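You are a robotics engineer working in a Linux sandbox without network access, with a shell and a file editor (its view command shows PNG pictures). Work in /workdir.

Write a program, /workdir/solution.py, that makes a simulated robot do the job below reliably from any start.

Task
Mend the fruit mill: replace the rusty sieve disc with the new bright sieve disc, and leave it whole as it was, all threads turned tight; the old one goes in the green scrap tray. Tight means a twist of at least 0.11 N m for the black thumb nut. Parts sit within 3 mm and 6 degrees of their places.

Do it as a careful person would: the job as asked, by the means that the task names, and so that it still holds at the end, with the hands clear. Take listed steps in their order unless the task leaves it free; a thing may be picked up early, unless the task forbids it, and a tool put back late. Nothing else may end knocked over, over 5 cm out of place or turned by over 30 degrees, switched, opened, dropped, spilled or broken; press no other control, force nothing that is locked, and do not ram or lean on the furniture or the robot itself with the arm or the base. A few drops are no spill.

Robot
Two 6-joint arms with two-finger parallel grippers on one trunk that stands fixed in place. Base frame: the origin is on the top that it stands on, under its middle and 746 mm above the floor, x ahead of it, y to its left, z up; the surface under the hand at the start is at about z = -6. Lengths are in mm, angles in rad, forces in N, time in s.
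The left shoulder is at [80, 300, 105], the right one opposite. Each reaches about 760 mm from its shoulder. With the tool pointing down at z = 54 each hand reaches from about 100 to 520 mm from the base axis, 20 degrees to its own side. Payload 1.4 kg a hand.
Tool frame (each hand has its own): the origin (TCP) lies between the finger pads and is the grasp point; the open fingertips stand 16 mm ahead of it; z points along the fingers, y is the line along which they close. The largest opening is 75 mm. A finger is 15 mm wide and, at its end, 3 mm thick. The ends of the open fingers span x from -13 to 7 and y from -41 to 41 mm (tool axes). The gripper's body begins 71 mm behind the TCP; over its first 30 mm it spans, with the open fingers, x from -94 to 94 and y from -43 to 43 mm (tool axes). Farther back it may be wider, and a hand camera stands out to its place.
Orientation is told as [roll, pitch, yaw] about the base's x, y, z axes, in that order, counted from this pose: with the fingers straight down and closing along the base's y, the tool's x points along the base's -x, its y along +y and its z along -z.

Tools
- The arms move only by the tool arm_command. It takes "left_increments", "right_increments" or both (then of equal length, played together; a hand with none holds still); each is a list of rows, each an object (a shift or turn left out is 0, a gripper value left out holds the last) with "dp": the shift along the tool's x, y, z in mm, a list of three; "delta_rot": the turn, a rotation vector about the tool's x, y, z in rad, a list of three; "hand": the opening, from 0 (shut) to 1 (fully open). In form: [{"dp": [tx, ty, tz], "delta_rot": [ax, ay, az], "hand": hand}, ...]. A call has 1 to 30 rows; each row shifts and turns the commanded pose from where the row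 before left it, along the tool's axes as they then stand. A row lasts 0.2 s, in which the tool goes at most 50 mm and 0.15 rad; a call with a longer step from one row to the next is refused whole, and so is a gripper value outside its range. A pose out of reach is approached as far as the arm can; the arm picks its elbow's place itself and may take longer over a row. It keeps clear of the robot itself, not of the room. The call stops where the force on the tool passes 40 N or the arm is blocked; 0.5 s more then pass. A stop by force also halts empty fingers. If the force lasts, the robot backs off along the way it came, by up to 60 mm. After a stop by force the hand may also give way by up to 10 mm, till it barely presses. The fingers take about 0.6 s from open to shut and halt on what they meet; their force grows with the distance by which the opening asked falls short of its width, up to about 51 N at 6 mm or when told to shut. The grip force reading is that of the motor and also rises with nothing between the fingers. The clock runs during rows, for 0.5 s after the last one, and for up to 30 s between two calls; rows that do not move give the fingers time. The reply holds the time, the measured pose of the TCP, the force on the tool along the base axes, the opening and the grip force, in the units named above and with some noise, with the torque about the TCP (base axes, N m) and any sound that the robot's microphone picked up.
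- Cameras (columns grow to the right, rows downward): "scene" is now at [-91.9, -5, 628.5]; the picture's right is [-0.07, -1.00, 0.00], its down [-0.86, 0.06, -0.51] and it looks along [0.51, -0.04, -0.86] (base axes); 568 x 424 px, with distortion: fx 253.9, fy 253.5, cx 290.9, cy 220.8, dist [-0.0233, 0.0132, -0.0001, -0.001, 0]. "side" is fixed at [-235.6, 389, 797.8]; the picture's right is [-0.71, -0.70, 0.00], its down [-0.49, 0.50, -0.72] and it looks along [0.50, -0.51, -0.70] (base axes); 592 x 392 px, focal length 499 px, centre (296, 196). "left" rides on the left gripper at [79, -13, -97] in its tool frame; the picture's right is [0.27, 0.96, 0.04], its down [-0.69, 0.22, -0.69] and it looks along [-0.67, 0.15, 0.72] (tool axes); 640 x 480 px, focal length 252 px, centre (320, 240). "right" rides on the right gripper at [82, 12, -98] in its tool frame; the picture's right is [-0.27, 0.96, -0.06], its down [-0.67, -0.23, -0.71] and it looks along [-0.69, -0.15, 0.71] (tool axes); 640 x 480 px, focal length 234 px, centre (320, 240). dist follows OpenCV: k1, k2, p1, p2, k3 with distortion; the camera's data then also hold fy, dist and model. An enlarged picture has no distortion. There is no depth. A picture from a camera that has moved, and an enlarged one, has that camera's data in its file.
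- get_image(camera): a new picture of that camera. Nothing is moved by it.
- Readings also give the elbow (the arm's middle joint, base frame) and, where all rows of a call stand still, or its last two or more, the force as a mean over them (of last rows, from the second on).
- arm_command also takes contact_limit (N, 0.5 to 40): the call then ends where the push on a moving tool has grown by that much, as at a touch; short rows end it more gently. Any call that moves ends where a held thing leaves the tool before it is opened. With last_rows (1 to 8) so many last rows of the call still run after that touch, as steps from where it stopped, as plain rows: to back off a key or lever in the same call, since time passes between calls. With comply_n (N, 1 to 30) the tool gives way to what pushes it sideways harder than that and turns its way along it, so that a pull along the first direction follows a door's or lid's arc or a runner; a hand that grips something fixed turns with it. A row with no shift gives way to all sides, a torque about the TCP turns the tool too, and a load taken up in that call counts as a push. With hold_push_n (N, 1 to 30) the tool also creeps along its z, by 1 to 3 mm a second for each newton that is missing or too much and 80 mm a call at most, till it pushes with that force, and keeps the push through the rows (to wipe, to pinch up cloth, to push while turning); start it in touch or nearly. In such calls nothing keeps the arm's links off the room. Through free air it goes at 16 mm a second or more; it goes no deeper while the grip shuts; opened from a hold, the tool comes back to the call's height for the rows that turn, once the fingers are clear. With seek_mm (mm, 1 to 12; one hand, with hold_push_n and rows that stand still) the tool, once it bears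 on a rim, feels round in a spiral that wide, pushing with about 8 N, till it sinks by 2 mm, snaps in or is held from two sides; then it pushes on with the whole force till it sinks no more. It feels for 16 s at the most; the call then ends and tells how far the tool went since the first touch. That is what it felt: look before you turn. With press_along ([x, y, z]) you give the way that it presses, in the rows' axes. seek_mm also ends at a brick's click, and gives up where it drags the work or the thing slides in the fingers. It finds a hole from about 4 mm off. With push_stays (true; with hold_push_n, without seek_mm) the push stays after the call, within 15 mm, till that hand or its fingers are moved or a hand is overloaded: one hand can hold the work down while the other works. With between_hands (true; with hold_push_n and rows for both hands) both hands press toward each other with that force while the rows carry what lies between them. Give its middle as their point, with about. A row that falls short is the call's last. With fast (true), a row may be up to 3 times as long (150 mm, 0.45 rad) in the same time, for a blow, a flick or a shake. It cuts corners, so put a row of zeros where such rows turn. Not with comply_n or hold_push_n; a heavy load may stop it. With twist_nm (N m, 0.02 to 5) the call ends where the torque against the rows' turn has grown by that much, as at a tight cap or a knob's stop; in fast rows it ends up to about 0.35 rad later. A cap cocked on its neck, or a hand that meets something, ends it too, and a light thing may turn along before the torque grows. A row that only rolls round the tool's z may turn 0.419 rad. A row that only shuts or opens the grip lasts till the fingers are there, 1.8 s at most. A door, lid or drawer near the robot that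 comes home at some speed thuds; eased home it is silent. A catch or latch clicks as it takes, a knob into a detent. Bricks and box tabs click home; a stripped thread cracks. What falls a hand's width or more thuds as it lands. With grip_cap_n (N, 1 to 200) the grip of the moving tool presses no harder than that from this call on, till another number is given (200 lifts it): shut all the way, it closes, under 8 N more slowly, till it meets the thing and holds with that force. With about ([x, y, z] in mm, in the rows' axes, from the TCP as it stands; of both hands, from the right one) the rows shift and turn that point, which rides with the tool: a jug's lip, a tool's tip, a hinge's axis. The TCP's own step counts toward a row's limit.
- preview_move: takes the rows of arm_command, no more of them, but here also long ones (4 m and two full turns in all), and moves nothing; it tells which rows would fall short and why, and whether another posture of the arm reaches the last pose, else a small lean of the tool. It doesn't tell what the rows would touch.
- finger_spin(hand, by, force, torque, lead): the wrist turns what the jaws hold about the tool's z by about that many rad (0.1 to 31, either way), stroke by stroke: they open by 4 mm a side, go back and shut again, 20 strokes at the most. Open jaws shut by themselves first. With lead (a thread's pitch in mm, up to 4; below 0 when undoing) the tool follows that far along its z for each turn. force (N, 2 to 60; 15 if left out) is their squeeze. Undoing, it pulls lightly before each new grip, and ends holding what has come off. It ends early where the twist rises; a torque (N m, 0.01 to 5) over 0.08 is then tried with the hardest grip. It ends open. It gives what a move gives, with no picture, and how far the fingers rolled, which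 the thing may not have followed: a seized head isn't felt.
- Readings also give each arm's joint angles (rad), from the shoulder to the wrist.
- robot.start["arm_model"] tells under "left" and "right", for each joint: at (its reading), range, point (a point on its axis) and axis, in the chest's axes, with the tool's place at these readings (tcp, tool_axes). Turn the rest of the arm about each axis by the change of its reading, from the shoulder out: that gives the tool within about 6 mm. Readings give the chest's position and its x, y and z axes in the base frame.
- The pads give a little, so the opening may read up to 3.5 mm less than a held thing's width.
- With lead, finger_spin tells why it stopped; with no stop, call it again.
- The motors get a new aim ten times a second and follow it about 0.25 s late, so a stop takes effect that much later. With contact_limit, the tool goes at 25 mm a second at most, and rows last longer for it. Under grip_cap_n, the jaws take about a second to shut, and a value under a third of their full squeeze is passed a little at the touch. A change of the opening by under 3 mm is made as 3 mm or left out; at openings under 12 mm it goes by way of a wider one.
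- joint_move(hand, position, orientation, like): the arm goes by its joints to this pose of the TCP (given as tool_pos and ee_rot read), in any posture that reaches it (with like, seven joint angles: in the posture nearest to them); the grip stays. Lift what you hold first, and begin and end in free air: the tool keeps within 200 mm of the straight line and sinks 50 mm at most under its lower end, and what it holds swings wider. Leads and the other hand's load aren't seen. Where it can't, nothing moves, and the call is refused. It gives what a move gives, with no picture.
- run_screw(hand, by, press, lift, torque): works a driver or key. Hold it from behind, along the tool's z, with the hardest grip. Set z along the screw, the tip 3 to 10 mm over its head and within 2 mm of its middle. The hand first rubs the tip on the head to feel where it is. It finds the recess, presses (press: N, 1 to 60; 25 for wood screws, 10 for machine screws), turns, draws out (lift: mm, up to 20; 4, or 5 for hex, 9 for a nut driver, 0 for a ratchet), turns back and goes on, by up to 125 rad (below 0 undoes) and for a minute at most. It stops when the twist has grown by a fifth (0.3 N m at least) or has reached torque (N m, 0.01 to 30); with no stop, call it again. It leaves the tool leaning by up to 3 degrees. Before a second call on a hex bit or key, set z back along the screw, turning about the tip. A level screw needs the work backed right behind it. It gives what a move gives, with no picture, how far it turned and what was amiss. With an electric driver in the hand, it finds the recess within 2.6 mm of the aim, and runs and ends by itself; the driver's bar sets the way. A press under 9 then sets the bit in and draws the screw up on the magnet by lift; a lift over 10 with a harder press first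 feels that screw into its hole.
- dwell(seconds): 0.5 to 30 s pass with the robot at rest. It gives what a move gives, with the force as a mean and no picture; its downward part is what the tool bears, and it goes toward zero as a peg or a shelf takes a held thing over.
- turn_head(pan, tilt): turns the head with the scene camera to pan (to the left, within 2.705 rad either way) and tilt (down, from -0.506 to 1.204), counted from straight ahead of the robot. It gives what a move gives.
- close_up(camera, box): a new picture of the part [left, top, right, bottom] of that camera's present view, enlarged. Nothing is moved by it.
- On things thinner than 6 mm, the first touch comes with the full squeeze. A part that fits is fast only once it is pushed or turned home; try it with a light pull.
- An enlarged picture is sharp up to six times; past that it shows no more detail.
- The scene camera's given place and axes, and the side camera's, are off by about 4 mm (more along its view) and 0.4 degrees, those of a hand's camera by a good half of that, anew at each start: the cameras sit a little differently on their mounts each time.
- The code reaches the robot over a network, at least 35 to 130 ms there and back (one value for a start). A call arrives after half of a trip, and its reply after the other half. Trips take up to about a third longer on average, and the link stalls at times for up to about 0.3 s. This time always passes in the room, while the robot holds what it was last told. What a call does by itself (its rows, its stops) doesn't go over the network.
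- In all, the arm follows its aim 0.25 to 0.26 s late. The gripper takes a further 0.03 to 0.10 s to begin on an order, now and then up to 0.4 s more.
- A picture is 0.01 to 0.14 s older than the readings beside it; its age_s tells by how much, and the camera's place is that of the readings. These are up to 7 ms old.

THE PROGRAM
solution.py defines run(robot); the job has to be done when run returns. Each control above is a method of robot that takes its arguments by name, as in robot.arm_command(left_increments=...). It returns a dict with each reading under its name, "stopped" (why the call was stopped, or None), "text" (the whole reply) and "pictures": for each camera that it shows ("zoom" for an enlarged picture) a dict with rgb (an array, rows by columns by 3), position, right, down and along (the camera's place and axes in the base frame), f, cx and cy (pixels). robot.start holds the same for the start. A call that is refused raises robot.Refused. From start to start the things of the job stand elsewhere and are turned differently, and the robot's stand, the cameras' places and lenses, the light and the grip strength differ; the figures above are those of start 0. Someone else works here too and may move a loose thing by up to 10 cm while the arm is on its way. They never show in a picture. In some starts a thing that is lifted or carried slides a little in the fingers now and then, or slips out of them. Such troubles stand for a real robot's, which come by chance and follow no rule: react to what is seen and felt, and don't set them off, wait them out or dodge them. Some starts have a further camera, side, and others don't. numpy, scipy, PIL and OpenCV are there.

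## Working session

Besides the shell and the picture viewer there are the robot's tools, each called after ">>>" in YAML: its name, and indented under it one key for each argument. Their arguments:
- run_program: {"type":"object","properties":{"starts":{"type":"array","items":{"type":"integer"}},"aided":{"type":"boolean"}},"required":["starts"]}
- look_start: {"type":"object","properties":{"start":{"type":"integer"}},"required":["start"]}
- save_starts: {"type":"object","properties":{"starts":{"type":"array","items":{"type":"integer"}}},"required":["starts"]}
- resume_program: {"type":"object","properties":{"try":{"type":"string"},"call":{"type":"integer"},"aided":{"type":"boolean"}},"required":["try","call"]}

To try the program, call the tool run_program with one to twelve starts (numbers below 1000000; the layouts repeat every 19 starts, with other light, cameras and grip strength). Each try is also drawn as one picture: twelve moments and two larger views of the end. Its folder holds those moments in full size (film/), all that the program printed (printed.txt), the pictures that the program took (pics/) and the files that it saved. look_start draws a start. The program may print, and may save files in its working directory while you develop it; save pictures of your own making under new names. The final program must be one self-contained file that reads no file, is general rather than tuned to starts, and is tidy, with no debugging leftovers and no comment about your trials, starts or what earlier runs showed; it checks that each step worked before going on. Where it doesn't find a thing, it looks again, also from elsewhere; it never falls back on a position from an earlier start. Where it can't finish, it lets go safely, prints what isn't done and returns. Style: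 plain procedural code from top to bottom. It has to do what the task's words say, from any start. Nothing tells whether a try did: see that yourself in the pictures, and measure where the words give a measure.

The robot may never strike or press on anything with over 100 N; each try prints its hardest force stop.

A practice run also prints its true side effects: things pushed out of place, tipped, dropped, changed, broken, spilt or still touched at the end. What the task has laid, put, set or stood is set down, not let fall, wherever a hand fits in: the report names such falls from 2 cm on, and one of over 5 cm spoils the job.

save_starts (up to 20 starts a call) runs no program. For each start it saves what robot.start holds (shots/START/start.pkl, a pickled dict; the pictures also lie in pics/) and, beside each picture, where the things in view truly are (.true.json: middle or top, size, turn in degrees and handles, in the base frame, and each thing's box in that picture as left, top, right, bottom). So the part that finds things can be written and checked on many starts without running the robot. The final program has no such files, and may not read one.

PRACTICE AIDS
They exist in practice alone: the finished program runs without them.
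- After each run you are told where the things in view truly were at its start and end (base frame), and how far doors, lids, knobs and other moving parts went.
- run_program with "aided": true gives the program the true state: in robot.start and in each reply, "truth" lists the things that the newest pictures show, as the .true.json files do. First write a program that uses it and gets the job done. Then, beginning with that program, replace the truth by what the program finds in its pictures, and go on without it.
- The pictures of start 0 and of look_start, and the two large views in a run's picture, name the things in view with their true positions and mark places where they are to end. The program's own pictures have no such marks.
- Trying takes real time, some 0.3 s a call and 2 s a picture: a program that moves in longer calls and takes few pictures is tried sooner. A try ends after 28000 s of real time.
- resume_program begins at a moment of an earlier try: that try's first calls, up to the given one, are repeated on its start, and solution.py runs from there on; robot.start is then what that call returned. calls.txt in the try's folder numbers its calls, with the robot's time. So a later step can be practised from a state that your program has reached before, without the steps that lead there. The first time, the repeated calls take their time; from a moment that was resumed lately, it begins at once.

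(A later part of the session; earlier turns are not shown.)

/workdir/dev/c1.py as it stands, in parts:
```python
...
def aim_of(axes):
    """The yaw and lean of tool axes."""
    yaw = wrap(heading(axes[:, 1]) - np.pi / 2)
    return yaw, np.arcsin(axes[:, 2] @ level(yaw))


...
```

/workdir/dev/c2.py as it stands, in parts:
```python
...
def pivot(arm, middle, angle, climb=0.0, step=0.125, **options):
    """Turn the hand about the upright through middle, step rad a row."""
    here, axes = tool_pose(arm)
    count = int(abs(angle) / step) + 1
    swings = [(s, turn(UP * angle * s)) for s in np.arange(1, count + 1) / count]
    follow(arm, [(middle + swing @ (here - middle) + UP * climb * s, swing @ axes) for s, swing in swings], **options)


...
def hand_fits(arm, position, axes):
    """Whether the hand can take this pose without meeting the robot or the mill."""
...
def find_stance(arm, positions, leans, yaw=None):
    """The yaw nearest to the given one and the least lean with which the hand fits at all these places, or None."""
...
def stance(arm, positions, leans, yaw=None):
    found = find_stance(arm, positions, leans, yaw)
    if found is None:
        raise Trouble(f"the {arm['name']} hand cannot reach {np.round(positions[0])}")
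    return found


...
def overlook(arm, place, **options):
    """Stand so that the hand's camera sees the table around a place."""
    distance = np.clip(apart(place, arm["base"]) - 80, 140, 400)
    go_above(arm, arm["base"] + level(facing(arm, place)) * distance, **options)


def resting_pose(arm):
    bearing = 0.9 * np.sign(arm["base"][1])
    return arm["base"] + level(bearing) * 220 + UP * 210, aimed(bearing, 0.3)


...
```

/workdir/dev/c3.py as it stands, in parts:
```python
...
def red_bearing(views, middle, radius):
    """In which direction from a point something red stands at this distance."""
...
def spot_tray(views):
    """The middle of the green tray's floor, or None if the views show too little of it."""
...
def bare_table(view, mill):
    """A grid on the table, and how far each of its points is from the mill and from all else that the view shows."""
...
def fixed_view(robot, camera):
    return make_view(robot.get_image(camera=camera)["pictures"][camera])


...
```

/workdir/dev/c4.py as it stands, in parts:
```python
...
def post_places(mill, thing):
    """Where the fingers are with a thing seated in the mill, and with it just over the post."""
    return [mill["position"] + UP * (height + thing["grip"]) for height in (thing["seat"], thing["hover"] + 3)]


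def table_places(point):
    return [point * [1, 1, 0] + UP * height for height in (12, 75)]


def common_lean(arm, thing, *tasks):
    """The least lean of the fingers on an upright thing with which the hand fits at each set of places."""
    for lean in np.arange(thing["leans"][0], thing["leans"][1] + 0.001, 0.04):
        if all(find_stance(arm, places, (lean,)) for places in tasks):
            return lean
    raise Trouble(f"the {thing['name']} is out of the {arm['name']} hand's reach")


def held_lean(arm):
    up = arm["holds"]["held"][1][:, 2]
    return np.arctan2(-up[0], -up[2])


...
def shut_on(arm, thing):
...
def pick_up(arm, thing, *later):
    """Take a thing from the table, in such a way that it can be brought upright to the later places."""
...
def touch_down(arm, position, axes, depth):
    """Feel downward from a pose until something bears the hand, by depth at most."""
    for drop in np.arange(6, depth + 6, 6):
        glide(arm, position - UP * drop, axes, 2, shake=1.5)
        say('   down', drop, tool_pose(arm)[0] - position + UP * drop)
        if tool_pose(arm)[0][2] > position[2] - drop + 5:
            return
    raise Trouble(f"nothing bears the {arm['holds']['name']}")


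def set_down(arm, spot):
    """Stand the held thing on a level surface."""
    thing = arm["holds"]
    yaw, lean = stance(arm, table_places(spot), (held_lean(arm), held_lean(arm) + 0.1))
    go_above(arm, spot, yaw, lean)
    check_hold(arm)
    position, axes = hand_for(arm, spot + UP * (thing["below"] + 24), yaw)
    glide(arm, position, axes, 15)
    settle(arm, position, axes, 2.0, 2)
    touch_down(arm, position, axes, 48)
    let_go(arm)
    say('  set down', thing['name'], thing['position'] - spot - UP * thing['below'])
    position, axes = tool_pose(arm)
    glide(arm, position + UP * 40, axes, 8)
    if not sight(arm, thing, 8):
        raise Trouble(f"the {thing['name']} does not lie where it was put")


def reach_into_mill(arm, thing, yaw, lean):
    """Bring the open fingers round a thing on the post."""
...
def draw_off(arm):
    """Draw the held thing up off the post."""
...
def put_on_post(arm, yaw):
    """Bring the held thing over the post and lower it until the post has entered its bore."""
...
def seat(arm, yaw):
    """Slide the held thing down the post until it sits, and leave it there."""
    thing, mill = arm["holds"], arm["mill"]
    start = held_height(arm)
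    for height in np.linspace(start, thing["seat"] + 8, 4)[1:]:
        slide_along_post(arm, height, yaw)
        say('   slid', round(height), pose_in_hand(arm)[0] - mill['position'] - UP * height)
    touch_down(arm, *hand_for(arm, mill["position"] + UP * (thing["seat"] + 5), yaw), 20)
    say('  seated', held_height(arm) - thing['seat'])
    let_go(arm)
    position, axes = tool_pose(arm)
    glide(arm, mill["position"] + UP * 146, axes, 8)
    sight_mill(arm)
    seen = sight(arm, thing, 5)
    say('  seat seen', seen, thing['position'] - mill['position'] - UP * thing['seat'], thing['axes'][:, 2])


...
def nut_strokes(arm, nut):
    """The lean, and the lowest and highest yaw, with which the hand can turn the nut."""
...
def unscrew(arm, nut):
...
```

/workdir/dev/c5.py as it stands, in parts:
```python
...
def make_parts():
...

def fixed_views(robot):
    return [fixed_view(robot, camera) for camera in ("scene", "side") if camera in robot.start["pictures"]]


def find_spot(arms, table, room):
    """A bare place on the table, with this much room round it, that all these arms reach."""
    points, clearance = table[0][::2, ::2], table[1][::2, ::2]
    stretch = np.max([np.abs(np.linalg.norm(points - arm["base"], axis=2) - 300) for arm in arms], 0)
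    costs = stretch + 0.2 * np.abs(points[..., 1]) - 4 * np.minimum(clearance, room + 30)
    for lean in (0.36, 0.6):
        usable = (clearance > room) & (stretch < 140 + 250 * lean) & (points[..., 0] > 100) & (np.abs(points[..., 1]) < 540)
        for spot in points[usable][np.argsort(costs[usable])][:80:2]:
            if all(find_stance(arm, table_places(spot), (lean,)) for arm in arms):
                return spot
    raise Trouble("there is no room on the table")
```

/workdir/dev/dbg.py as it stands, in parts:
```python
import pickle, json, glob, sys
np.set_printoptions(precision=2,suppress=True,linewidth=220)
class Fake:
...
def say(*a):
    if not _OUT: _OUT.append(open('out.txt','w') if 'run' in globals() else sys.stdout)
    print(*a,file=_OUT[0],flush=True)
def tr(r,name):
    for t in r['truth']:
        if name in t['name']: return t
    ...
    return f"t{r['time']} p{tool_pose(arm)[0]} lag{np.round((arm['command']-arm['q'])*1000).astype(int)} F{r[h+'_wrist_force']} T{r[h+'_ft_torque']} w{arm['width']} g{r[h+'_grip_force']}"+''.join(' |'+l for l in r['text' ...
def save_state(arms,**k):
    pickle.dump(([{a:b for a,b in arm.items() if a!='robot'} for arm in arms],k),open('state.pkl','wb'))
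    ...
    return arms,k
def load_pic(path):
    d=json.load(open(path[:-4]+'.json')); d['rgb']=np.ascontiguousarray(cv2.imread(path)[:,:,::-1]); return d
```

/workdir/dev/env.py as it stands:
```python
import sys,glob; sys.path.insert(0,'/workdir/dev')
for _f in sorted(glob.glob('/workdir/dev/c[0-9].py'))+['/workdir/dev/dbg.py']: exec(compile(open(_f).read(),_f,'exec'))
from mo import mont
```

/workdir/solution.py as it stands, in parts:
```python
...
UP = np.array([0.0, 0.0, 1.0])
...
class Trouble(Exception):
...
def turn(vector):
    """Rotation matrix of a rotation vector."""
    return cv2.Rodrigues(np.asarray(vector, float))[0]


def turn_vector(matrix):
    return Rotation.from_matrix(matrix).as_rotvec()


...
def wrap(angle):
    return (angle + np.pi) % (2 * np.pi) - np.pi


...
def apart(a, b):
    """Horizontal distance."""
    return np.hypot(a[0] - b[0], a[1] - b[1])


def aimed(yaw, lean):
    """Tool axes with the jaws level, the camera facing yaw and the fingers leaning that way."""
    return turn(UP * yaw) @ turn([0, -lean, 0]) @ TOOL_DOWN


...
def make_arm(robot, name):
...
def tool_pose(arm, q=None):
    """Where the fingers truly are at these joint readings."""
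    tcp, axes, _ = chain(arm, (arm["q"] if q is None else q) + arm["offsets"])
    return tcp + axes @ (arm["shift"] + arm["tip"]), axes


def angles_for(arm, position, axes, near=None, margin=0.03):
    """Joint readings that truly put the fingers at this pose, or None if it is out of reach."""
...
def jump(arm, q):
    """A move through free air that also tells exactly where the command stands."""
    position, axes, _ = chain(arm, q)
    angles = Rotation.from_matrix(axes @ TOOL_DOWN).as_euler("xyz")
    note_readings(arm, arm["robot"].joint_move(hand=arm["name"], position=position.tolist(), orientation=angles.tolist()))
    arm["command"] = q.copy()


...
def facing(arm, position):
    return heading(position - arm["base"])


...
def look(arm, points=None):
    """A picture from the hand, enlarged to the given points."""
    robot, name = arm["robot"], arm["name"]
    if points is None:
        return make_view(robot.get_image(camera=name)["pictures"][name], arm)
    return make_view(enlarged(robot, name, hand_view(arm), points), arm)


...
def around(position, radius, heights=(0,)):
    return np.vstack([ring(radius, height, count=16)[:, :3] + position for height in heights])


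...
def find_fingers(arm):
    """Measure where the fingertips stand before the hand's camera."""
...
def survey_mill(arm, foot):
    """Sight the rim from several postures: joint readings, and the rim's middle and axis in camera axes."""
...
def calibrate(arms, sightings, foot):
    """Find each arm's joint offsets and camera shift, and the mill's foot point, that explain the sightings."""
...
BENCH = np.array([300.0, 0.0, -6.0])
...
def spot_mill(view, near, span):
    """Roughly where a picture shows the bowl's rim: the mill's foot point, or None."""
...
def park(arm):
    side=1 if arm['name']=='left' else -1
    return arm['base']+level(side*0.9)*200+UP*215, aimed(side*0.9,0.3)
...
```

View /workdir/dev/z.png

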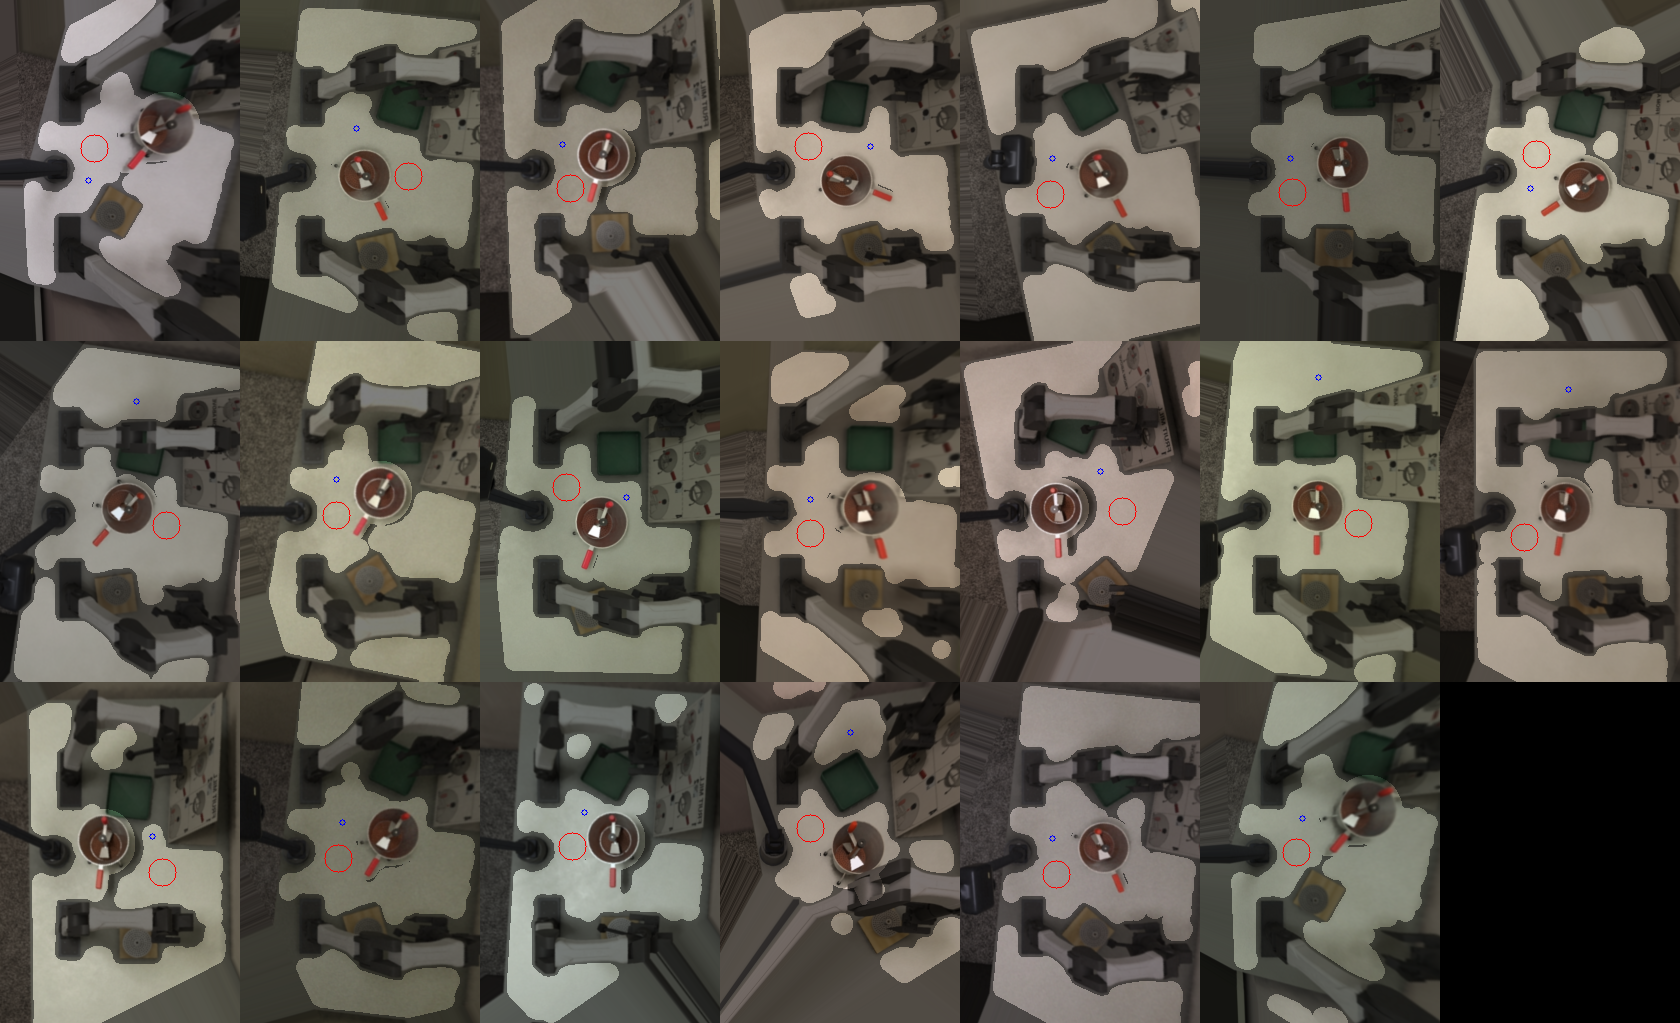

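```bash
cd /workdir; python3 - <<'EOF'
p='dev/c5.py'; s=open(p).read()
a=s.index('def fixed_views'); b=s.index('def find_spot')
s=s[:a]+s[b:]+'''

def get_bearings(arms, mill, crank):
    """Find the mill, calibrate both arms on it, and see which way its handle and the crank point."""
    robot = arms[0]["robot"]
    for arm in arms:
        jump(arm, angles_for(arm, *resting_pose(arm)))
    scene = fixed_view(robot, "scene")
    score, mill["position"] = spot_mill(scene, BENCH, 400)
    say('mill', score, mill['position'])
    views = []
    for arm in arms:
        find_fingers(arm)
        survey = survey_mill(arm)
        calibrate(arm, survey)
        views += survey
        park(arm)
    mill["handle"] = red_bearing(views, mill["position"] + UP * 105, 150)
    crank["bearing"] = red_bearing(views, mill["position"] + UP * 120, KNOB[0])
    crank["axes"] = turn(UP * crank["bearing"])
    say('bearings', np.degrees([wrap(mill['handle'] + np.pi), crank['bearing']]), truth(robot, 'steel', 'crank'))
    return scene


def take_from_post(arm, thing, *later):
    places = post_places(arm["mill"], thing)
    yaw, lean = stance(arm, places, (common_lean(arm, thing, places, *later),))
    reach_into_mill(arm, thing, yaw, lean)
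    shut_on(arm, thing)
    draw_off(arm)


def turn_to(arm, yaw, **options):
    """Turn the hand about the post."""
    ahead = facing(arm, arm["mill"]["position"])
    position, axes = tool_pose(arm)
    pivot(arm, position, wrap(yaw - ahead) - wrap(aim_of(axes)[0] - ahead), **options)


def lift_crank(arm, crank):
    places = post_places(arm["mill"], crank)
    for lean in np.arange(*crank["leans"], 0.04):
        carry = hand_fits(arm, places[0], aimed(crank["bearing"], lean)) and find_stance(arm, places, (lean,), crank["bearing"])
        if carry:
            break
    else:
        raise Trouble("the crank is out of reach")
    say('crank stance', wrap(crank['bearing'] - facing(arm, places[0])), wrap(carry[0] - crank['bearing']), lean)
    reach_into_mill(arm, crank, crank["bearing"], lean)
    shut_on(arm, crank)
    turn_to(arm, carry[0], climb=3)
    draw_off(arm)
    park(arm)


def post_yaw(arm, wished=None):
    lean = held_lean(arm)
    return stance(arm, post_places(arm["mill"], arm["holds"]), (lean, lean + 0.1), wished)[0]


def scrap(arm, disc, tray):
    overlook(arm, tray)
    seen = spot_tray([look(arm, around(tray, 200))])
    say('tray by hand', seen, tray, truth(arm['robot'], 'tray'))
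    tray = tray if seen is None else seen
    take_from_post(arm, disc, table_places(tray))
    set_down(arm, tray)
'''
open(p,'w').write(s)
p='dev/dbg.py'; s=open(p).read()
a=s.index('def save_state'); b=s.index('def load_pic')
s=s[:a]+s[b:]+'''
class _P(pickle.Pickler):
    def persistent_id(s,o):
        if isinstance(o,Counted): return 'robot'
        if callable(o) and getattr(o,'__name__','').startswith('fit_'): return o.__name__
def dump(o,path): 
    with open(path,'wb') as f: _P(f).dump(o)
def undump(path,robot=None):
    u=pickle.Unpickler(open(path,'rb')); 
    class U(pickle.Unpickler):
        def persistent_load(s,k): return robot if k=='robot' else globals()[k]
    return U(open(path,'rb')).load()
class Counted:
    def __init__(s,robot,n=0): s.r=robot; s.n=n; s.start=robot.start; s.Refused=robot.Refused; s.last=robot.start
    def __getattr__(s,k):
        f=getattr(s.r,k)
        def g(**kw):
            s.n+=1; s.last=f(**kw)
            for l in s.last['text'].split('\\n'):
                if any(w in l for w in('sound','heard','thud','click','crack')): say('SOUND',s.n,l)
            return s.last
        return g
def truth(robot,*names):
    if 'truth' not in robot.start: return ''
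    r=robot.last
    if any(tr(r,n) is None for n in names): r=robot.get_image(camera='scene')
    return [(n,t['centre'],t['yaw'],t['tilt']) if t else (n,None) for n in names for t in [tr(r,n)]]
def debug_sight(arm,thing,view,seen,span):
    n=getattr(arm['robot'],'n',0)
    say(f"   sight#{n} {thing['name']} span{span}",view.get('n'),'NONE' if seen is None else (seen[0]-thing['position'],np.degrees(turn_vector(seen[1]@thing['axes'].T)).round(1)))
    v={k:x for k,x in view.items() if k not in('rgb','image','hidden')}
    v['jpg']=cv2.imencode('.png',view['rgb'])[1]; v['hid']=cv2.imencode('.png',view['hidden'])[1]
    dump((v,thing,span,seen,tool_pose(arm,view['q']),arm['width'],arm['mill']),f"s{n:04d}_{thing['name'].split()[0]}.pkl")
def load_sight(path):
    v,*rest=undump(path); v['rgb']=cv2.imdecode(v['jpg'],1); v['hidden']=cv2.imdecode(v['hid'],0)
    v['image']=cv2.GaussianBlur(v['rgb'].astype(np.float32),(0,0),0.8); return (v,*rest)
def run_steps(robot,steps,resume=None,until=None):
    import traceback
    robot=Counted(robot); S=dict(robot=robot); first=0
    if resume:
        S=undump(resume,robot); robot.n=S['calls']; first=[f.__name__ for f in steps].index(S['step'])+1
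    for f in steps[first:]:
        say('==',f.__name__,robot.n,robot.last['time'])
        try: f(S)
        except Exception as e:
            say(traceback.format_exc()); print('FAILED',f.__name__,e); S['calls']=robot.n; dump(S,'ck_failed.pkl'); return
        S['step']=f.__name__; S['calls']=robot.n; dump(S,f'ck_{f.__name__}.pkl')
        if f.__name__==until: break
    say('== end',robot.n,robot.last['time'])
'''
open(p,'w').write(s)
EOF
cat > dev/steps.py <<'EOF'
def s_setup(S):
    robot=S['robot']; mill=dict(position=BENCH,handle=0.0)
    arms=[make_arm(robot,h,mill) for h in('left','right')]
    old,new,crank,nut=make_parts()
    scene=get_bearings(arms,mill,crank)
    tray=spot_tray([scene])
    worker,holder=sorted(arms,key=lambda a:apart(a['base'],tray))
    for p in (old,crank,nut): p['position']=mill['position']+UP*p['seat']
    new['position']=holder['base']+[270,0,0]
    table=bare_table(scene,mill); relay=find_spot(arms,table,70)
    table=(table[0],np.minimum(table[1],np.linalg.norm(table[0]-relay,axis=2)-70))
    turner=min(arms,key=lambda a:apart(a['base'],mill['position']))
    spot=find_spot([turner],table,40); say('spots',relay,spot,turner['name'])
    S.update(mill=mill,old=old,new=new,crank=crank,nut=nut,worker=worker,holder=holder,turner=turner,tray=tray,relay=relay,spot=spot)
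def s_relay(S):
    pick_up(S['holder'],S['new'],table_places(S['relay'])); set_down(S['holder'],S['relay']); park(S['holder'])
    say(truth(S['robot'],'bright'))
def s_unscrew(S):
    unscrew(S['turner'],S['nut']); draw_off(S['turner'])
def s_nutdown(S):
    set_down(S['turner'],S['spot']); park(S['turner']); say(truth(S['robot'],'nut'))
def s_crankoff(S): lift_crank(S['holder'],S['crank'])
def s_scrap(S): scrap(S['worker'],S['old'],S['tray']); say(truth(S['robot'],'rusty','tray'))
def s_newdisc(S):
    a=S['worker']; S['new']['leans']=(0.2,0.4); pick_up(a,S['new'],post_places(S['mill'],S['new']))
    yaw=post_yaw(a); put_on_post(a,yaw); seat(a,yaw); park(a); say(truth(S['robot'],'bright','steel'))
def s_crankon(S):
    a=S['holder']; b=S['crank']['bearing']; put_on_post(a,post_yaw(a,b)); seat(a,b); park(a); say(truth(S['robot'],'crank','steel'))
def s_nuton(S):
    a=S['turner']; nut=S['nut']; lean,low,high=nut_strokes(a,nut); nut['leans']=(lean,0.6)
    pick_up(a,nut,post_places(S['mill'],nut)); put_on_post(a,post_yaw(a)); say(truth(S['robot'],'nut','steel'))
STEPS=[s_setup,s_relay,s_unscrew,s_nutdown,s_crankoff,s_scrap,s_newdisc,s_crankon,s_nuton]
EOF
cat > dev/e11.py <<'EOF'
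def run(robot): run_steps(robot,STEPS,until='s_relay')
EOF
cat > dev/mk.sh <<'EOF'
#!/bin/sh
cd /workdir; cat dev/c[0-9].py dev/dbg.py dev/steps.py dev/$1.py > solution.py; python3 -m py_compile solution.py && echo built
EOF
dev/mk.sh e11
```

```text
built
```

>>> run_program:
  starts: [1,6]
  aided: true

```text
start 1: the program ran to its end; ended at 117 s after 65 calls; force stops 0; side effects: none; picture: runs/015_start1/film.png
truly, at the start (base frame, mm): steel fruit mill middle [261.0, 45.0, 59.0], turned -116.0 degrees; bright sieve disc middle [304.0, 334.0, 14.0], turned 88.0 degrees; paddle crank middle [237.0, -5.0, 84.0], turned -116.0 degrees; black thumb nut middle [243.0, 7.0, 117.0], turned -116.0 degrees; rusty sieve disc middle [243.0, 7.0, 39.0], turned -116.0 degrees; scrap top [419.0, -267.0, 0.0], turned -73.0 degrees; green scrap tray middle [419.0, -267.0, 7.0], turned -73.0 degrees; sieve board middle [325.0, 330.0, 0.0], turned -102.0 degrees; fruit mill leaflet middle [636.0, -262.0, 128.0], turned -82.0 degrees
truly, at the end (base frame, mm): steel fruit mill middle [261.0, 45.0, 59.0], turned -116.0 degrees; bright sieve disc middle [448.0, 16.0, 5.0], turned 26.0 degrees; paddle crank middle [237.0, -5.0, 84.0], turned -116.0 degrees; black thumb nut middle [243.0, 7.0, 117.0], turned -116.0 degrees; rusty sieve disc middle [243.0, 7.0, 39.0], turned -116.0 degrees; scrap top [419.0, -267.0, 0.0], turned -73.0 degrees; sieve board middle [325.0, 330.0, 0.0], turned -102.0 degrees; green scrap tray middle [419.0, -267.0, 7.0], turned -73.0 degrees

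start 6: the program ran to its end; ended at 111 s after 64 calls; force stops 0; side effects: none; picture: runs/015_start6/film.png
truly, at the start (base frame, mm): steel fruit mill middle [289.0, 66.0, 57.0], turned -34.0 degrees; bright sieve disc middle [239.0, 374.0, 12.0], turned -165.0 degrees; paddle crank middle [335.0, 35.0, 82.0], turned -34.0 degrees; black thumb nut middle [324.0, 42.0, 115.0], turned 127.0 degrees; rusty sieve disc middle [324.0, 42.0, 37.0], turned -34.0 degrees; scrap top [327.0, -235.0, -2.0], turned -76.0 degrees; green scrap tray middle [327.0, -235.0, 5.0], turned -76.0 degrees; sieve board middle [235.0, 365.0, -2.0], turned -120.0 degrees; fruit mill leaflet middle [608.0, -147.0, 126.0], turned -84.0 degrees
truly, at the end (base frame, mm): steel fruit mill middle [289.0, 66.0, 57.0], turned -34.0 degrees; bright sieve disc middle [161.0, -75.0, 3.0], turned 52.0 degrees; paddle crank middle [335.0, 35.0, 82.0], turned -34.0 degrees; black thumb nut middle [324.0, 42.0, 115.0], turned 127.0 degrees; rusty sieve disc middle [324.0, 42.0, 37.0], turned -34.0 degrees; scrap top [327.0, -235.0, -2.0], turned -76.0 degrees; sieve board middle [235.0, 365.0, -2.0], turned -120.0 degrees; green scrap tray middle [327.0, -235.0, 5.0], turned -76.0 degrees
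```

```bash
cd /workdir; cat runs/015_start1/out.txt runs/015_start6/out.txt | sed 's/array//g' | cut -c1-200
```

```text
== s_setup 0 0.0
mill 0.8587481 [250.  16.   0.]
fingers [ 3.29 -3.3  -0.72] 0.8372093023255814
survey left [0.   0.19] (np.int64(162), np.int64(110))
survey left [0.8  0.23] (np.int64(107), np.int64(75))
survey left [1.1  0.31] (np.int64(119), np.int64(76))
survey left [0.   0.35] (np.int64(128), np.int64(92))
survey left [0.   0.19] (np.int64(144), np.int64(97))
survey left [-0.8   0.23] (np.int64(126), np.int64(93))
survey left [-1.1   0.31] (np.int64(126), np.int64(102))
calibrated [-0.2  -0.08 -0.06  3.27  0.5   1.89] [14.92  7.2  -3.4 ] 0.48 1.36
fingers [ 5.68 -0.34 -2.62] 0.9534883720930233
survey right [0.   0.23] (np.int64(213), np.int64(117))
survey right [0.8  0.27] (np.int64(149), np.int64(84))
survey right [1.1  0.39] (np.int64(160), np.int64(88))
survey right [0.   0.35] (np.int64(143), np.int64(84))
survey right [0.   0.19] (np.int64(175), np.int64(98))
survey right [-0.8   0.27] (np.int64(153), np.int64(89))
survey right [-1.1   0.39] (np.int64(197), np.int64(120))
calibrated [ 0.14 -0.16 -0.12 -3.11 -0.56  0.29] [-6.15  9.74 -0.5 ] 0.37 1.07
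bearings [-114. -116.] [('steel', [261.0, 45.0, 59.0], -116.0, 0), ('crank', [237.0, -5.0, 84.0], -116.0, 1)]
tray 0.81760204 [ 432. -260.   14.]
spots [452.  24.   0.] [116. -96.   0.] left
== s_relay 36 59.2
   sight#38 bright disc span115 (np.int64(129), 136, 0) (([-26.7 ,  44.56,   4.16]), ([ 0.9,  0.6, -0. ]))
   sight#41 bright disc span40 (np.int64(129), 135, 0) (([ 0.48, -1.22, -0.17]), ([0., 0., 0.]))
   settled 0 [ 0.38 -0.57 -1.28] [-2. -4.  0.  1. -1. -1.]
   sight#44 bright disc span12 (np.int64(119), 126, 0) (([-0.02, -0.98,  0.27]), ([-0.1, -0. ,  0. ]))
   settled 0 [ 0.38  0.62 -0.19] [-1. -6.  1.  1. -2. -1.]
   sight#47 bright disc span5 (np.int64(105), 111, 0) (([ 0.23, -0.54, -0.06]), ([ 0.,  0., -0.]))
  shut bright disc t79.1 p[304.32 342.71  19.59] lag[ -3 -10   5  -2  -3  -1] F[0.3, 0.8, -0.8] T[0.02, 0.02, 0.01] w20.5 g52.9
   sight#52 bright disc span10 (np.int64(102), 116, 0) (([0.84, 0.87, 0.08]), ([-0.1,  0.1, -0. ]))
   held [2.13 0.12 7.69] 0.204 -0.012
   settled 0 [-0.17  1.92  1.55] [ 0. -4.  1. -2. -1. -1.]
   down 6 [-1.58  2.26 -0.3 ]
   down 12 [-1.25  1.84 -0.32]
   down 18 [-1.25  1.92  0.48]
   down 24 [-0.67  0.8   2.42]
   down 30 [0.26 0.88 6.88]
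  set down bright disc [0.47 1.25 1.08]
   sight#63 bright disc span8 (np.int64(127), 133, 0) (([ 1.24,  0.04, -0.04]), ([0.2, 0. , 0. ]))
[('bright', [448.0, 16.0, 5.0], 26.0, 0)]
== end 65 117.4
== s_setup 0 0.0
mill 0.8833897 [320.  34.   0.]
fingers [0.3  1.89 2.77] 0.9651162790697675
survey left [-0.    0.23] (np.int64(194), np.int64(111))
survey left [0.8  0.27] (np.int64(165), np.int64(97))
survey left [1.1  0.39] (np.int64(182), np.int64(108))
survey left [0.   0.39] (np.int64(178), np.int64(101))
survey left [0.   0.23] (np.int64(199), np.int64(116))
survey left [-0.8   0.27] (np.int64(158), np.int64(90))
survey left [-1.1   0.39] (np.int64(155), np.int64(95))
calibrated [ 0.11 -0.01 -0.03  1.08  0.02 -3.4 ] [ -0.25 -12.19  -0.44] 0.5 2.17
fingers [ 0.59 -0.46  1.54] 0.9186046511627907
survey right [0.   0.27] (np.int64(126), np.int64(115))
survey right [0.8  0.31] (np.int64(160), np.int64(95))
survey right [0.9  0.31] (np.int64(188), np.int64(104))
survey right [0.   0.43] (np.int64(113), np.int64(72))
survey right [0.   0.31] (np.int64(140), np.int64(90))
survey right [-0.8   0.31] (np.int64(120), np.int64(81))
survey right [-0.9   0.31] (np.int64(148), np.int64(102))
calibrated [ 0.13 -0.3  -0.06 -1.93  0.49 -2.16] [-14.1   -3.27   0.2 ] 0.47 2.1
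bearings [-30. -32.] [('steel', [289.0, 66.0, 57.0], -34.0, 0), ('crank', [335.0, 35.0, 82.0], -34.0, 1)]
tray 0.80159533 [ 320. -244.   14.]
spots [156. -88.   0.] [348. 224.   0.] left
== s_relay 36 54.2
   sight#38 bright disc span115 (np.int64(130), 138, 0) (([-98.55,  66.83,   5.29]), ([ 0.8,  0.7, -0. ]))
   sight#41 bright disc span40 (np.int64(129), 135, 0) (([ 1.43, -2.06, -0.91]), ([-0. ,  0.1,  0. ]))
   settled 0 [0.1  1.05 0.3 ] [ 1. -1.  1. -1. -1.  1.]
   sight#44 bright disc span12 (np.int64(119), 126, 0) (([ 0.73, -1.05, -0.1 ]), ([ 0.,  0., -0.]))
   settled 0 [-0.45  0.02 -0.3 ] [ 1. -2.  1. -1. -1.  0.]
   sight#47 bright disc span5 (np.int64(103), 108, 0) (([0.06, 0.49, 0.02]), ([-0., -0.,  0.]))
  shut bright disc t74.0 p[233.06 363.56  19.48] lag[ 0 -3  1 -2 -2  1] F[0.0, 0.5, 0.3] T[0.04, -0.02, 0.01] w20.8 g57.8
   sight#52 bright disc span10 (np.int64(104), 113, 0) (([ 0.12, -0.47,  0.07]), ([-0.1,  0.2, -0. ]))
   held [0.48 0.14 8.  ] 0.19 -0.012
   settled 0 [-0.95  1.67 -0.82] [ 0. -1. -2. -1. -2.  0.]
   down 6 [-0.73  0.3   3.17]
   down 12 [-0.35  2.22  1.46]
   down 18 [-0.34  0.62  5.55]
  set down bright disc [-0.51  0.46 11.85]
   sight#61 bright disc span8 (np.int64(128), 135, -5) (([-0.3 ,  0.56, -7.31]), ([-0.2,  0.4, -0. ]))
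[('bright', [161.0, -75.0, 3.0], 52.0, 0)]
== end 64 111.0
```

```bash
cd /workdir; sed -i 's/position\[2\] - drop + 5:/position[2] - drop + 9:/; s/touch_down(arm, position, axes, 48)/touch_down(arm, position, axes, 54)/; s/yaw), 20)$/yaw), 24)/' dev/c4.py
sed -i 's/^np.set_printoptions(precision=2,suppress=True,linewidth=220)/np.set_printoptions(precision=2,suppress=True,linewidth=220,legacy="1.25")/; s/    print(\*a,file=_OUT\[0\],flush=True)/    print(" ".join(map(str,a)).replace("array",""),file=_OUT[0],flush=True)/' dev/dbg.py
cat > dev/e11.py <<'EOF'
def run(robot): run_steps(robot,STEPS)
EOF
dev/mk.sh e11
```

```text
built
```

>>> run_program:
  starts: [0,1,2,3,4,6,7,8]
  aided: true

```text
start 0: the program crashed; ended at 608 s after 270 calls; force stops 0; side effects: fm crank is still touched; picture: runs/016_start0/film.png
truly, at the start (base frame, mm): steel fruit mill middle [329.0, -112.0, 57.0], turned -51.0 degrees; bright sieve disc middle [217.0, 179.0, 12.0], turned 43.0 degrees; paddle crank middle [364.0, -154.0, 83.0], turned -51.0 degrees; black thumb nut middle [355.0, -144.0, 115.0], turned -51.0 degrees; rusty sieve disc middle [355.0, -144.0, 37.0], turned -51.0 degrees; scrap top [436.0, -374.0, -2.0], turned -74.0 degrees; green scrap tray middle [436.0, -374.0, 5.0], turned -74.0 degrees; sieve board middle [242.0, 166.0, -1.0], turned -60.0 degrees; fruit mill leaflet middle [667.0, -389.0, 127.0], turned -73.0 degrees
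truly, at the end (base frame, mm): steel fruit mill middle [329.0, -112.0, 57.0], turned -50.0 degrees; bright sieve disc middle [151.0, -80.0, 3.0], turned -43.0 degrees; paddle crank middle [219.0, 494.0, 210.0], turned 65.0 degrees; black thumb nut middle [135.0, 43.0, 1.0], turned -25.0 degrees; rusty sieve disc middle [441.0, -374.0, 7.0], turned -88.0 degrees; scrap top [436.0, -374.0, -2.0], turned -74.0 degrees; green scrap tray middle [436.0, -374.0, 5.0], turned -74.0 degrees; fruit mill leaflet middle [667.0, -389.0, 127.0], turned -73.0 degrees; sieve board middle [242.0, 166.0, -1.0], turned -60.0 degrees
Traceback (most recent call last):
  File "solution.py", line 1327, in run
    def run(robot): run_steps(robot,STEPS)
                    ~~~~~~~~~^^^^^^^^^^^^^
  File "solution.py", line 1288, in run_steps
    say('==',f.__name__,robot.n,robot.last['time'])
                                ~~~~~~~~~~^^^^^^^^
KeyError: 'time'

start 1: the program ran to its end; ended at 467 s after 200 calls; force stops 0; side effects: none; picture: runs/016_start1/film.png
truly, at the start (base frame, mm): steel fruit mill middle [261.0, 45.0, 59.0], turned -116.0 degrees; bright sieve disc middle [304.0, 334.0, 14.0], turned 88.0 degrees; paddle crank middle [237.0, -5.0, 84.0], turned -116.0 degrees; black thumb nut middle [243.0, 7.0, 117.0], turned -116.0 degrees; rusty sieve disc middle [243.0, 7.0, 39.0], turned -116.0 degrees; scrap top [419.0, -267.0, 0.0], turned -73.0 degrees; green scrap tray middle [419.0, -267.0, 7.0], turned -73.0 degrees; sieve board middle [325.0, 330.0, 0.0], turned -102.0 degrees; fruit mill leaflet middle [636.0, -262.0, 128.0], turned -82.0 degrees
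truly, at the end (base frame, mm): steel fruit mill middle [260.0, 44.0, 59.0], turned -115.0 degrees; bright sieve disc middle [450.0, 14.0, 5.0], turned 22.0 degrees; paddle crank middle [237.0, -5.0, 84.0], turned -115.0 degrees; black thumb nut middle [107.0, -95.0, 3.0], turned -165.0 degrees; rusty sieve disc middle [242.0, 6.0, 39.0], turned -115.0 degrees; scrap top [419.0, -267.0, 0.0], turned -73.0 degrees; green scrap tray middle [419.0, -267.0, 7.0], turned -73.0 degrees
FAILED s_nutdown the nut does not lie where it was put

start 2: the program ran to its end; ended at 57 s after 36 calls; force stops 0; side effects: none; picture: runs/016_start2/film.png
truly, at the start (base frame, mm): steel fruit mill middle [263.0, -8.0, 55.0], turned -74.0 degrees; bright sieve disc middle [302.0, 263.0, 10.0], turned 55.0 degrees; paddle crank middle [278.0, -61.0, 80.0], turned -74.0 degrees; black thumb nut middle [275.0, -49.0, 115.0], turned -93.0 degrees; rusty sieve disc middle [275.0, -49.0, 35.0], turned -74.0 degrees; scrap top [268.0, -355.0, -4.0], turned -65.0 degrees; fruit mill leaflet middle [538.0, -318.0, 124.0], turned -94.0 degrees; sieve board middle [300.0, 254.0, -4.0], turned -93.0 degrees; green scrap tray middle [268.0, -355.0, 3.0], turned -65.0 degrees
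truly, at the end (base frame, mm): steel fruit mill middle [263.0, -8.0, 55.0], turned -74.0 degrees; bright sieve disc middle [302.0, 263.0, 10.0], turned 55.0 degrees; paddle crank middle [278.0, -61.0, 80.0], turned -74.0 degrees; black thumb nut middle [275.0, -49.0, 115.0], turned -93.0 degrees; rusty sieve disc middle [275.0, -49.0, 35.0], turned -74.0 degrees; scrap top [268.0, -355.0, -4.0], turned -65.0 degrees; green scrap tray middle [268.0, -355.0, 3.0], turned -65.0 degrees; sieve board middle [300.0, 254.0, -4.0], turned -93.0 degrees; fruit mill leaflet middle [538.0, -318.0, 124.0], turned -94.0 degrees
FAILED s_setup 'NoneType' object is not subscriptable

start 3: the program ran to its end; ended at 80 s after 52 calls; force stops 0; side effects: none; picture: runs/016_start3/film.png
truly, at the start (base frame, mm): steel fruit mill middle [299.0, 53.0, 60.0], turned -158.0 degrees; bright sieve disc middle [367.0, 302.0, 15.0], turned -173.0 degrees; paddle crank middle [248.0, 33.0, 86.0], turned -158.0 degrees; black thumb nut middle [260.0, 38.0, 118.0], turned -158.0 degrees; rusty sieve disc middle [260.0, 38.0, 40.0], turned -158.0 degrees; scrap top [271.0, -271.0, 1.0], turned -81.0 degrees; sieve board middle [355.0, 304.0, 2.0], turned -106.0 degrees; fruit mill leaflet middle [574.0, -294.0, 130.0], turned -93.0 degrees; green scrap tray middle [271.0, -271.0, 8.0], turned -81.0 degrees
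truly, at the end (base frame, mm): steel fruit mill middle [299.0, 53.0, 60.0], turned -158.0 degrees; bright sieve disc middle [368.0, 302.0, 15.0], turned -170.0 degrees; paddle crank middle [248.0, 33.0, 86.0], turned -158.0 degrees; black thumb nut middle [260.0, 38.0, 118.0], turned -158.0 degrees; rusty sieve disc middle [260.0, 38.0, 40.0], turned -158.0 degrees; scrap top [271.0, -271.0, 1.0], turned -81.0 degrees; sieve board middle [355.0, 304.0, 2.0], turned -106.0 degrees; green scrap tray middle [271.0, -271.0, 8.0], turned -81.0 degrees; fruit mill leaflet middle [574.0, -294.0, 130.0], turned -93.0 degrees
FAILED s_relay the left arm was stopped: stopped in row 7 (left hand): the held thing left the tool; the commanded pose is now the measured one

start 4: the program ran to its end; ended at 55 s after 37 calls; force stops 0; side effects: none; picture: runs/016_start4/film.png
truly, at the start (base frame, mm): steel fruit mill middle [325.0, 57.0, 57.0], turned -117.0 degrees; bright sieve disc middle [357.0, 316.0, 12.0], turned 75.0 degrees; paddle crank middle [300.0, 8.0, 82.0], turned -117.0 degrees; black thumb nut middle [306.0, 19.0, 115.0], turned -117.0 degrees; rusty sieve disc middle [306.0, 19.0, 37.0], turned -117.0 degrees; scrap top [290.0, -263.0, -2.0], turned -119.0 degrees; sieve board middle [376.0, 320.0, -2.0], turned -127.0 degrees; fruit mill leaflet middle [535.0, -294.0, 127.0], turned -106.0 degrees; green scrap tray middle [290.0, -263.0, 5.0], turned -119.0 degrees
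truly, at the end (base frame, mm): steel fruit mill middle [325.0, 57.0, 57.0], turned -117.0 degrees; bright sieve disc middle [357.0, 316.0, 12.0], turned 75.0 degrees; paddle crank middle [300.0, 8.0, 82.0], turned -117.0 degrees; black thumb nut middle [306.0, 19.0, 115.0], turned -117.0 degrees; rusty sieve disc middle [306.0, 19.0, 37.0], turned -117.0 degrees; scrap top [290.0, -263.0, -2.0], turned -119.0 degrees; green scrap tray middle [290.0, -263.0, 5.0], turned -119.0 degrees; sieve board middle [376.0, 320.0, -2.0], turned -127.0 degrees; fruit mill leaflet middle [535.0, -294.0, 127.0], turned -106.0 degrees
FAILED s_setup the mill's red grips are not to be seen

start 6: the program crashed; ended at 530 s after 243 calls; force stops 0; side effects: fm crank is still touched; picture: runs/016_start6/film.png
truly, at the start (base frame, mm): steel fruit mill middle [289.0, 66.0, 57.0], turned -34.0 degrees; bright sieve disc middle [239.0, 374.0, 12.0], turned -165.0 degrees; paddle crank middle [335.0, 35.0, 82.0], turned -34.0 degrees; black thumb nut middle [324.0, 42.0, 115.0], turned 127.0 degrees; rusty sieve disc middle [324.0, 42.0, 37.0], turned -34.0 degrees; scrap top [327.0, -235.0, -2.0], turned -76.0 degrees; green scrap tray middle [327.0, -235.0, 5.0], turned -76.0 degrees; sieve board middle [235.0, 365.0, -2.0], turned -120.0 degrees; fruit mill leaflet middle [608.0, -147.0, 126.0], turned -84.0 degrees
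truly, at the end (base frame, mm): steel fruit mill middle [290.0, 66.0, 57.0], turned -34.0 degrees; bright sieve disc middle [160.0, -76.0, 3.0], turned 51.0 degrees; paddle crank middle [211.0, 493.0, 202.0], turned 50.0 degrees; black thumb nut middle [353.0, 234.0, 1.0], turned -41.0 degrees; rusty sieve disc middle [323.0, -238.0, 7.0], turned -73.0 degrees; scrap top [327.0, -235.0, -2.0], turned -76.0 degrees; green scrap tray middle [327.0, -235.0, 5.0], turned -76.0 degrees; sieve board middle [235.0, 365.0, -2.0], turned -120.0 degrees; fruit mill leaflet middle [608.0, -147.0, 126.0], turned -84.0 degrees
Traceback (most recent call last):
  File "solution.py", line 1327, in run
    def run(robot): run_steps(robot,STEPS)
                    ~~~~~~~~~^^^^^^^^^^^^^
  File "solution.py", line 1288, in run_steps
    say('==',f.__name__,robot.n,robot.last['time'])
                                ~~~~~~~~~~^^^^^^^^
KeyError: 'time'

start 7: the program crashed; ended at 569 s after 257 calls; force stops 0; side effects: fm crank is still touched; picture: runs/016_start7/film.png
truly, at the start (base frame, mm): steel fruit mill middle [230.0, -7.0, 57.0], turned -48.0 degrees; bright sieve disc middle [239.0, 298.0, 12.0], turned 42.0 degrees; paddle crank middle [267.0, -48.0, 83.0], turned -48.0 degrees; black thumb nut middle [258.0, -38.0, 115.0], turned -48.0 degrees; rusty sieve disc middle [258.0, -38.0, 37.0], turned -48.0 degrees; scrap top [339.0, -247.0, -2.0], turned -78.0 degrees; green scrap tray middle [339.0, -247.0, 5.0], turned -78.0 degrees; sieve board middle [237.0, 317.0, -1.0], turned -97.0 degrees; fruit mill leaflet middle [602.0, -243.0, 127.0], turned -89.0 degrees
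truly, at the end (base frame, mm): steel fruit mill middle [231.0, -7.0, 57.0], turned -48.0 degrees; bright sieve disc middle [443.0, 62.0, 3.0], turned -53.0 degrees; paddle crank middle [211.0, 484.0, 211.0], turned 40.0 degrees; black thumb nut middle [118.0, -534.0, 1.0], turned 150.0 degrees; rusty sieve disc middle [339.0, -251.0, 7.0], turned -100.0 degrees; scrap top [339.0, -247.0, -2.0], turned -78.0 degrees; green scrap tray middle [339.0, -247.0, 5.0], turned -78.0 degrees; fruit mill leaflet middle [602.0, -243.0, 127.0], turned -89.0 degrees; sieve board middle [237.0, 317.0, -1.0], turned -97.0 degrees
Traceback (most recent call last):
  File "solution.py", line 1327, in run
    def run(robot): run_steps(robot,STEPS)
                    ~~~~~~~~~^^^^^^^^^^^^^
  File "solution.py", line 1288, in run_steps
    say('==',f.__name__,robot.n,robot.last['time'])
                                ~~~~~~~~~~^^^^^^^^
KeyError: 'time'

start 8: the program ran to its end; ended at 78 s after 51 calls; force stops 0; side effects: none; picture: runs/016_start8/film.png
truly, at the start (base frame, mm): steel fruit mill middle [300.0, -32.0, 54.0], turned -59.0 degrees; bright sieve disc middle [287.0, 275.0, 9.0], turned -115.0 degrees; paddle crank middle [328.0, -79.0, 79.0], turned -59.0 degrees; black thumb nut middle [322.0, -68.0, 113.0], turned 65.0 degrees; rusty sieve disc middle [322.0, -68.0, 34.0], turned -59.0 degrees; scrap top [403.0, -275.0, -5.0], turned -89.0 degrees; green scrap tray middle [403.0, -275.0, 2.0], turned -89.0 degrees; sieve board middle [296.0, 274.0, -5.0], turned -32.0 degrees; fruit mill leaflet middle [649.0, -274.0, 123.0], turned -70.0 degrees
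truly, at the end (base frame, mm): steel fruit mill middle [300.0, -32.0, 54.0], turned -59.0 degrees; bright sieve disc middle [291.0, 274.0, 9.0], turned -114.0 degrees; paddle crank middle [328.0, -79.0, 79.0], turned -59.0 degrees; black thumb nut middle [322.0, -68.0, 113.0], turned 65.0 degrees; rusty sieve disc middle [322.0, -68.0, 34.0], turned -59.0 degrees; scrap top [403.0, -275.0, -5.0], turned -89.0 degrees; sieve board middle [296.0, 274.0, -5.0], turned -32.0 degrees; green scrap tray middle [403.0, -275.0, 2.0], turned -89.0 degrees
FAILED s_relay the left arm was stopped: stopped in row 6 (left hand): the held thing left the tool; the commanded pose is now the measured one
```

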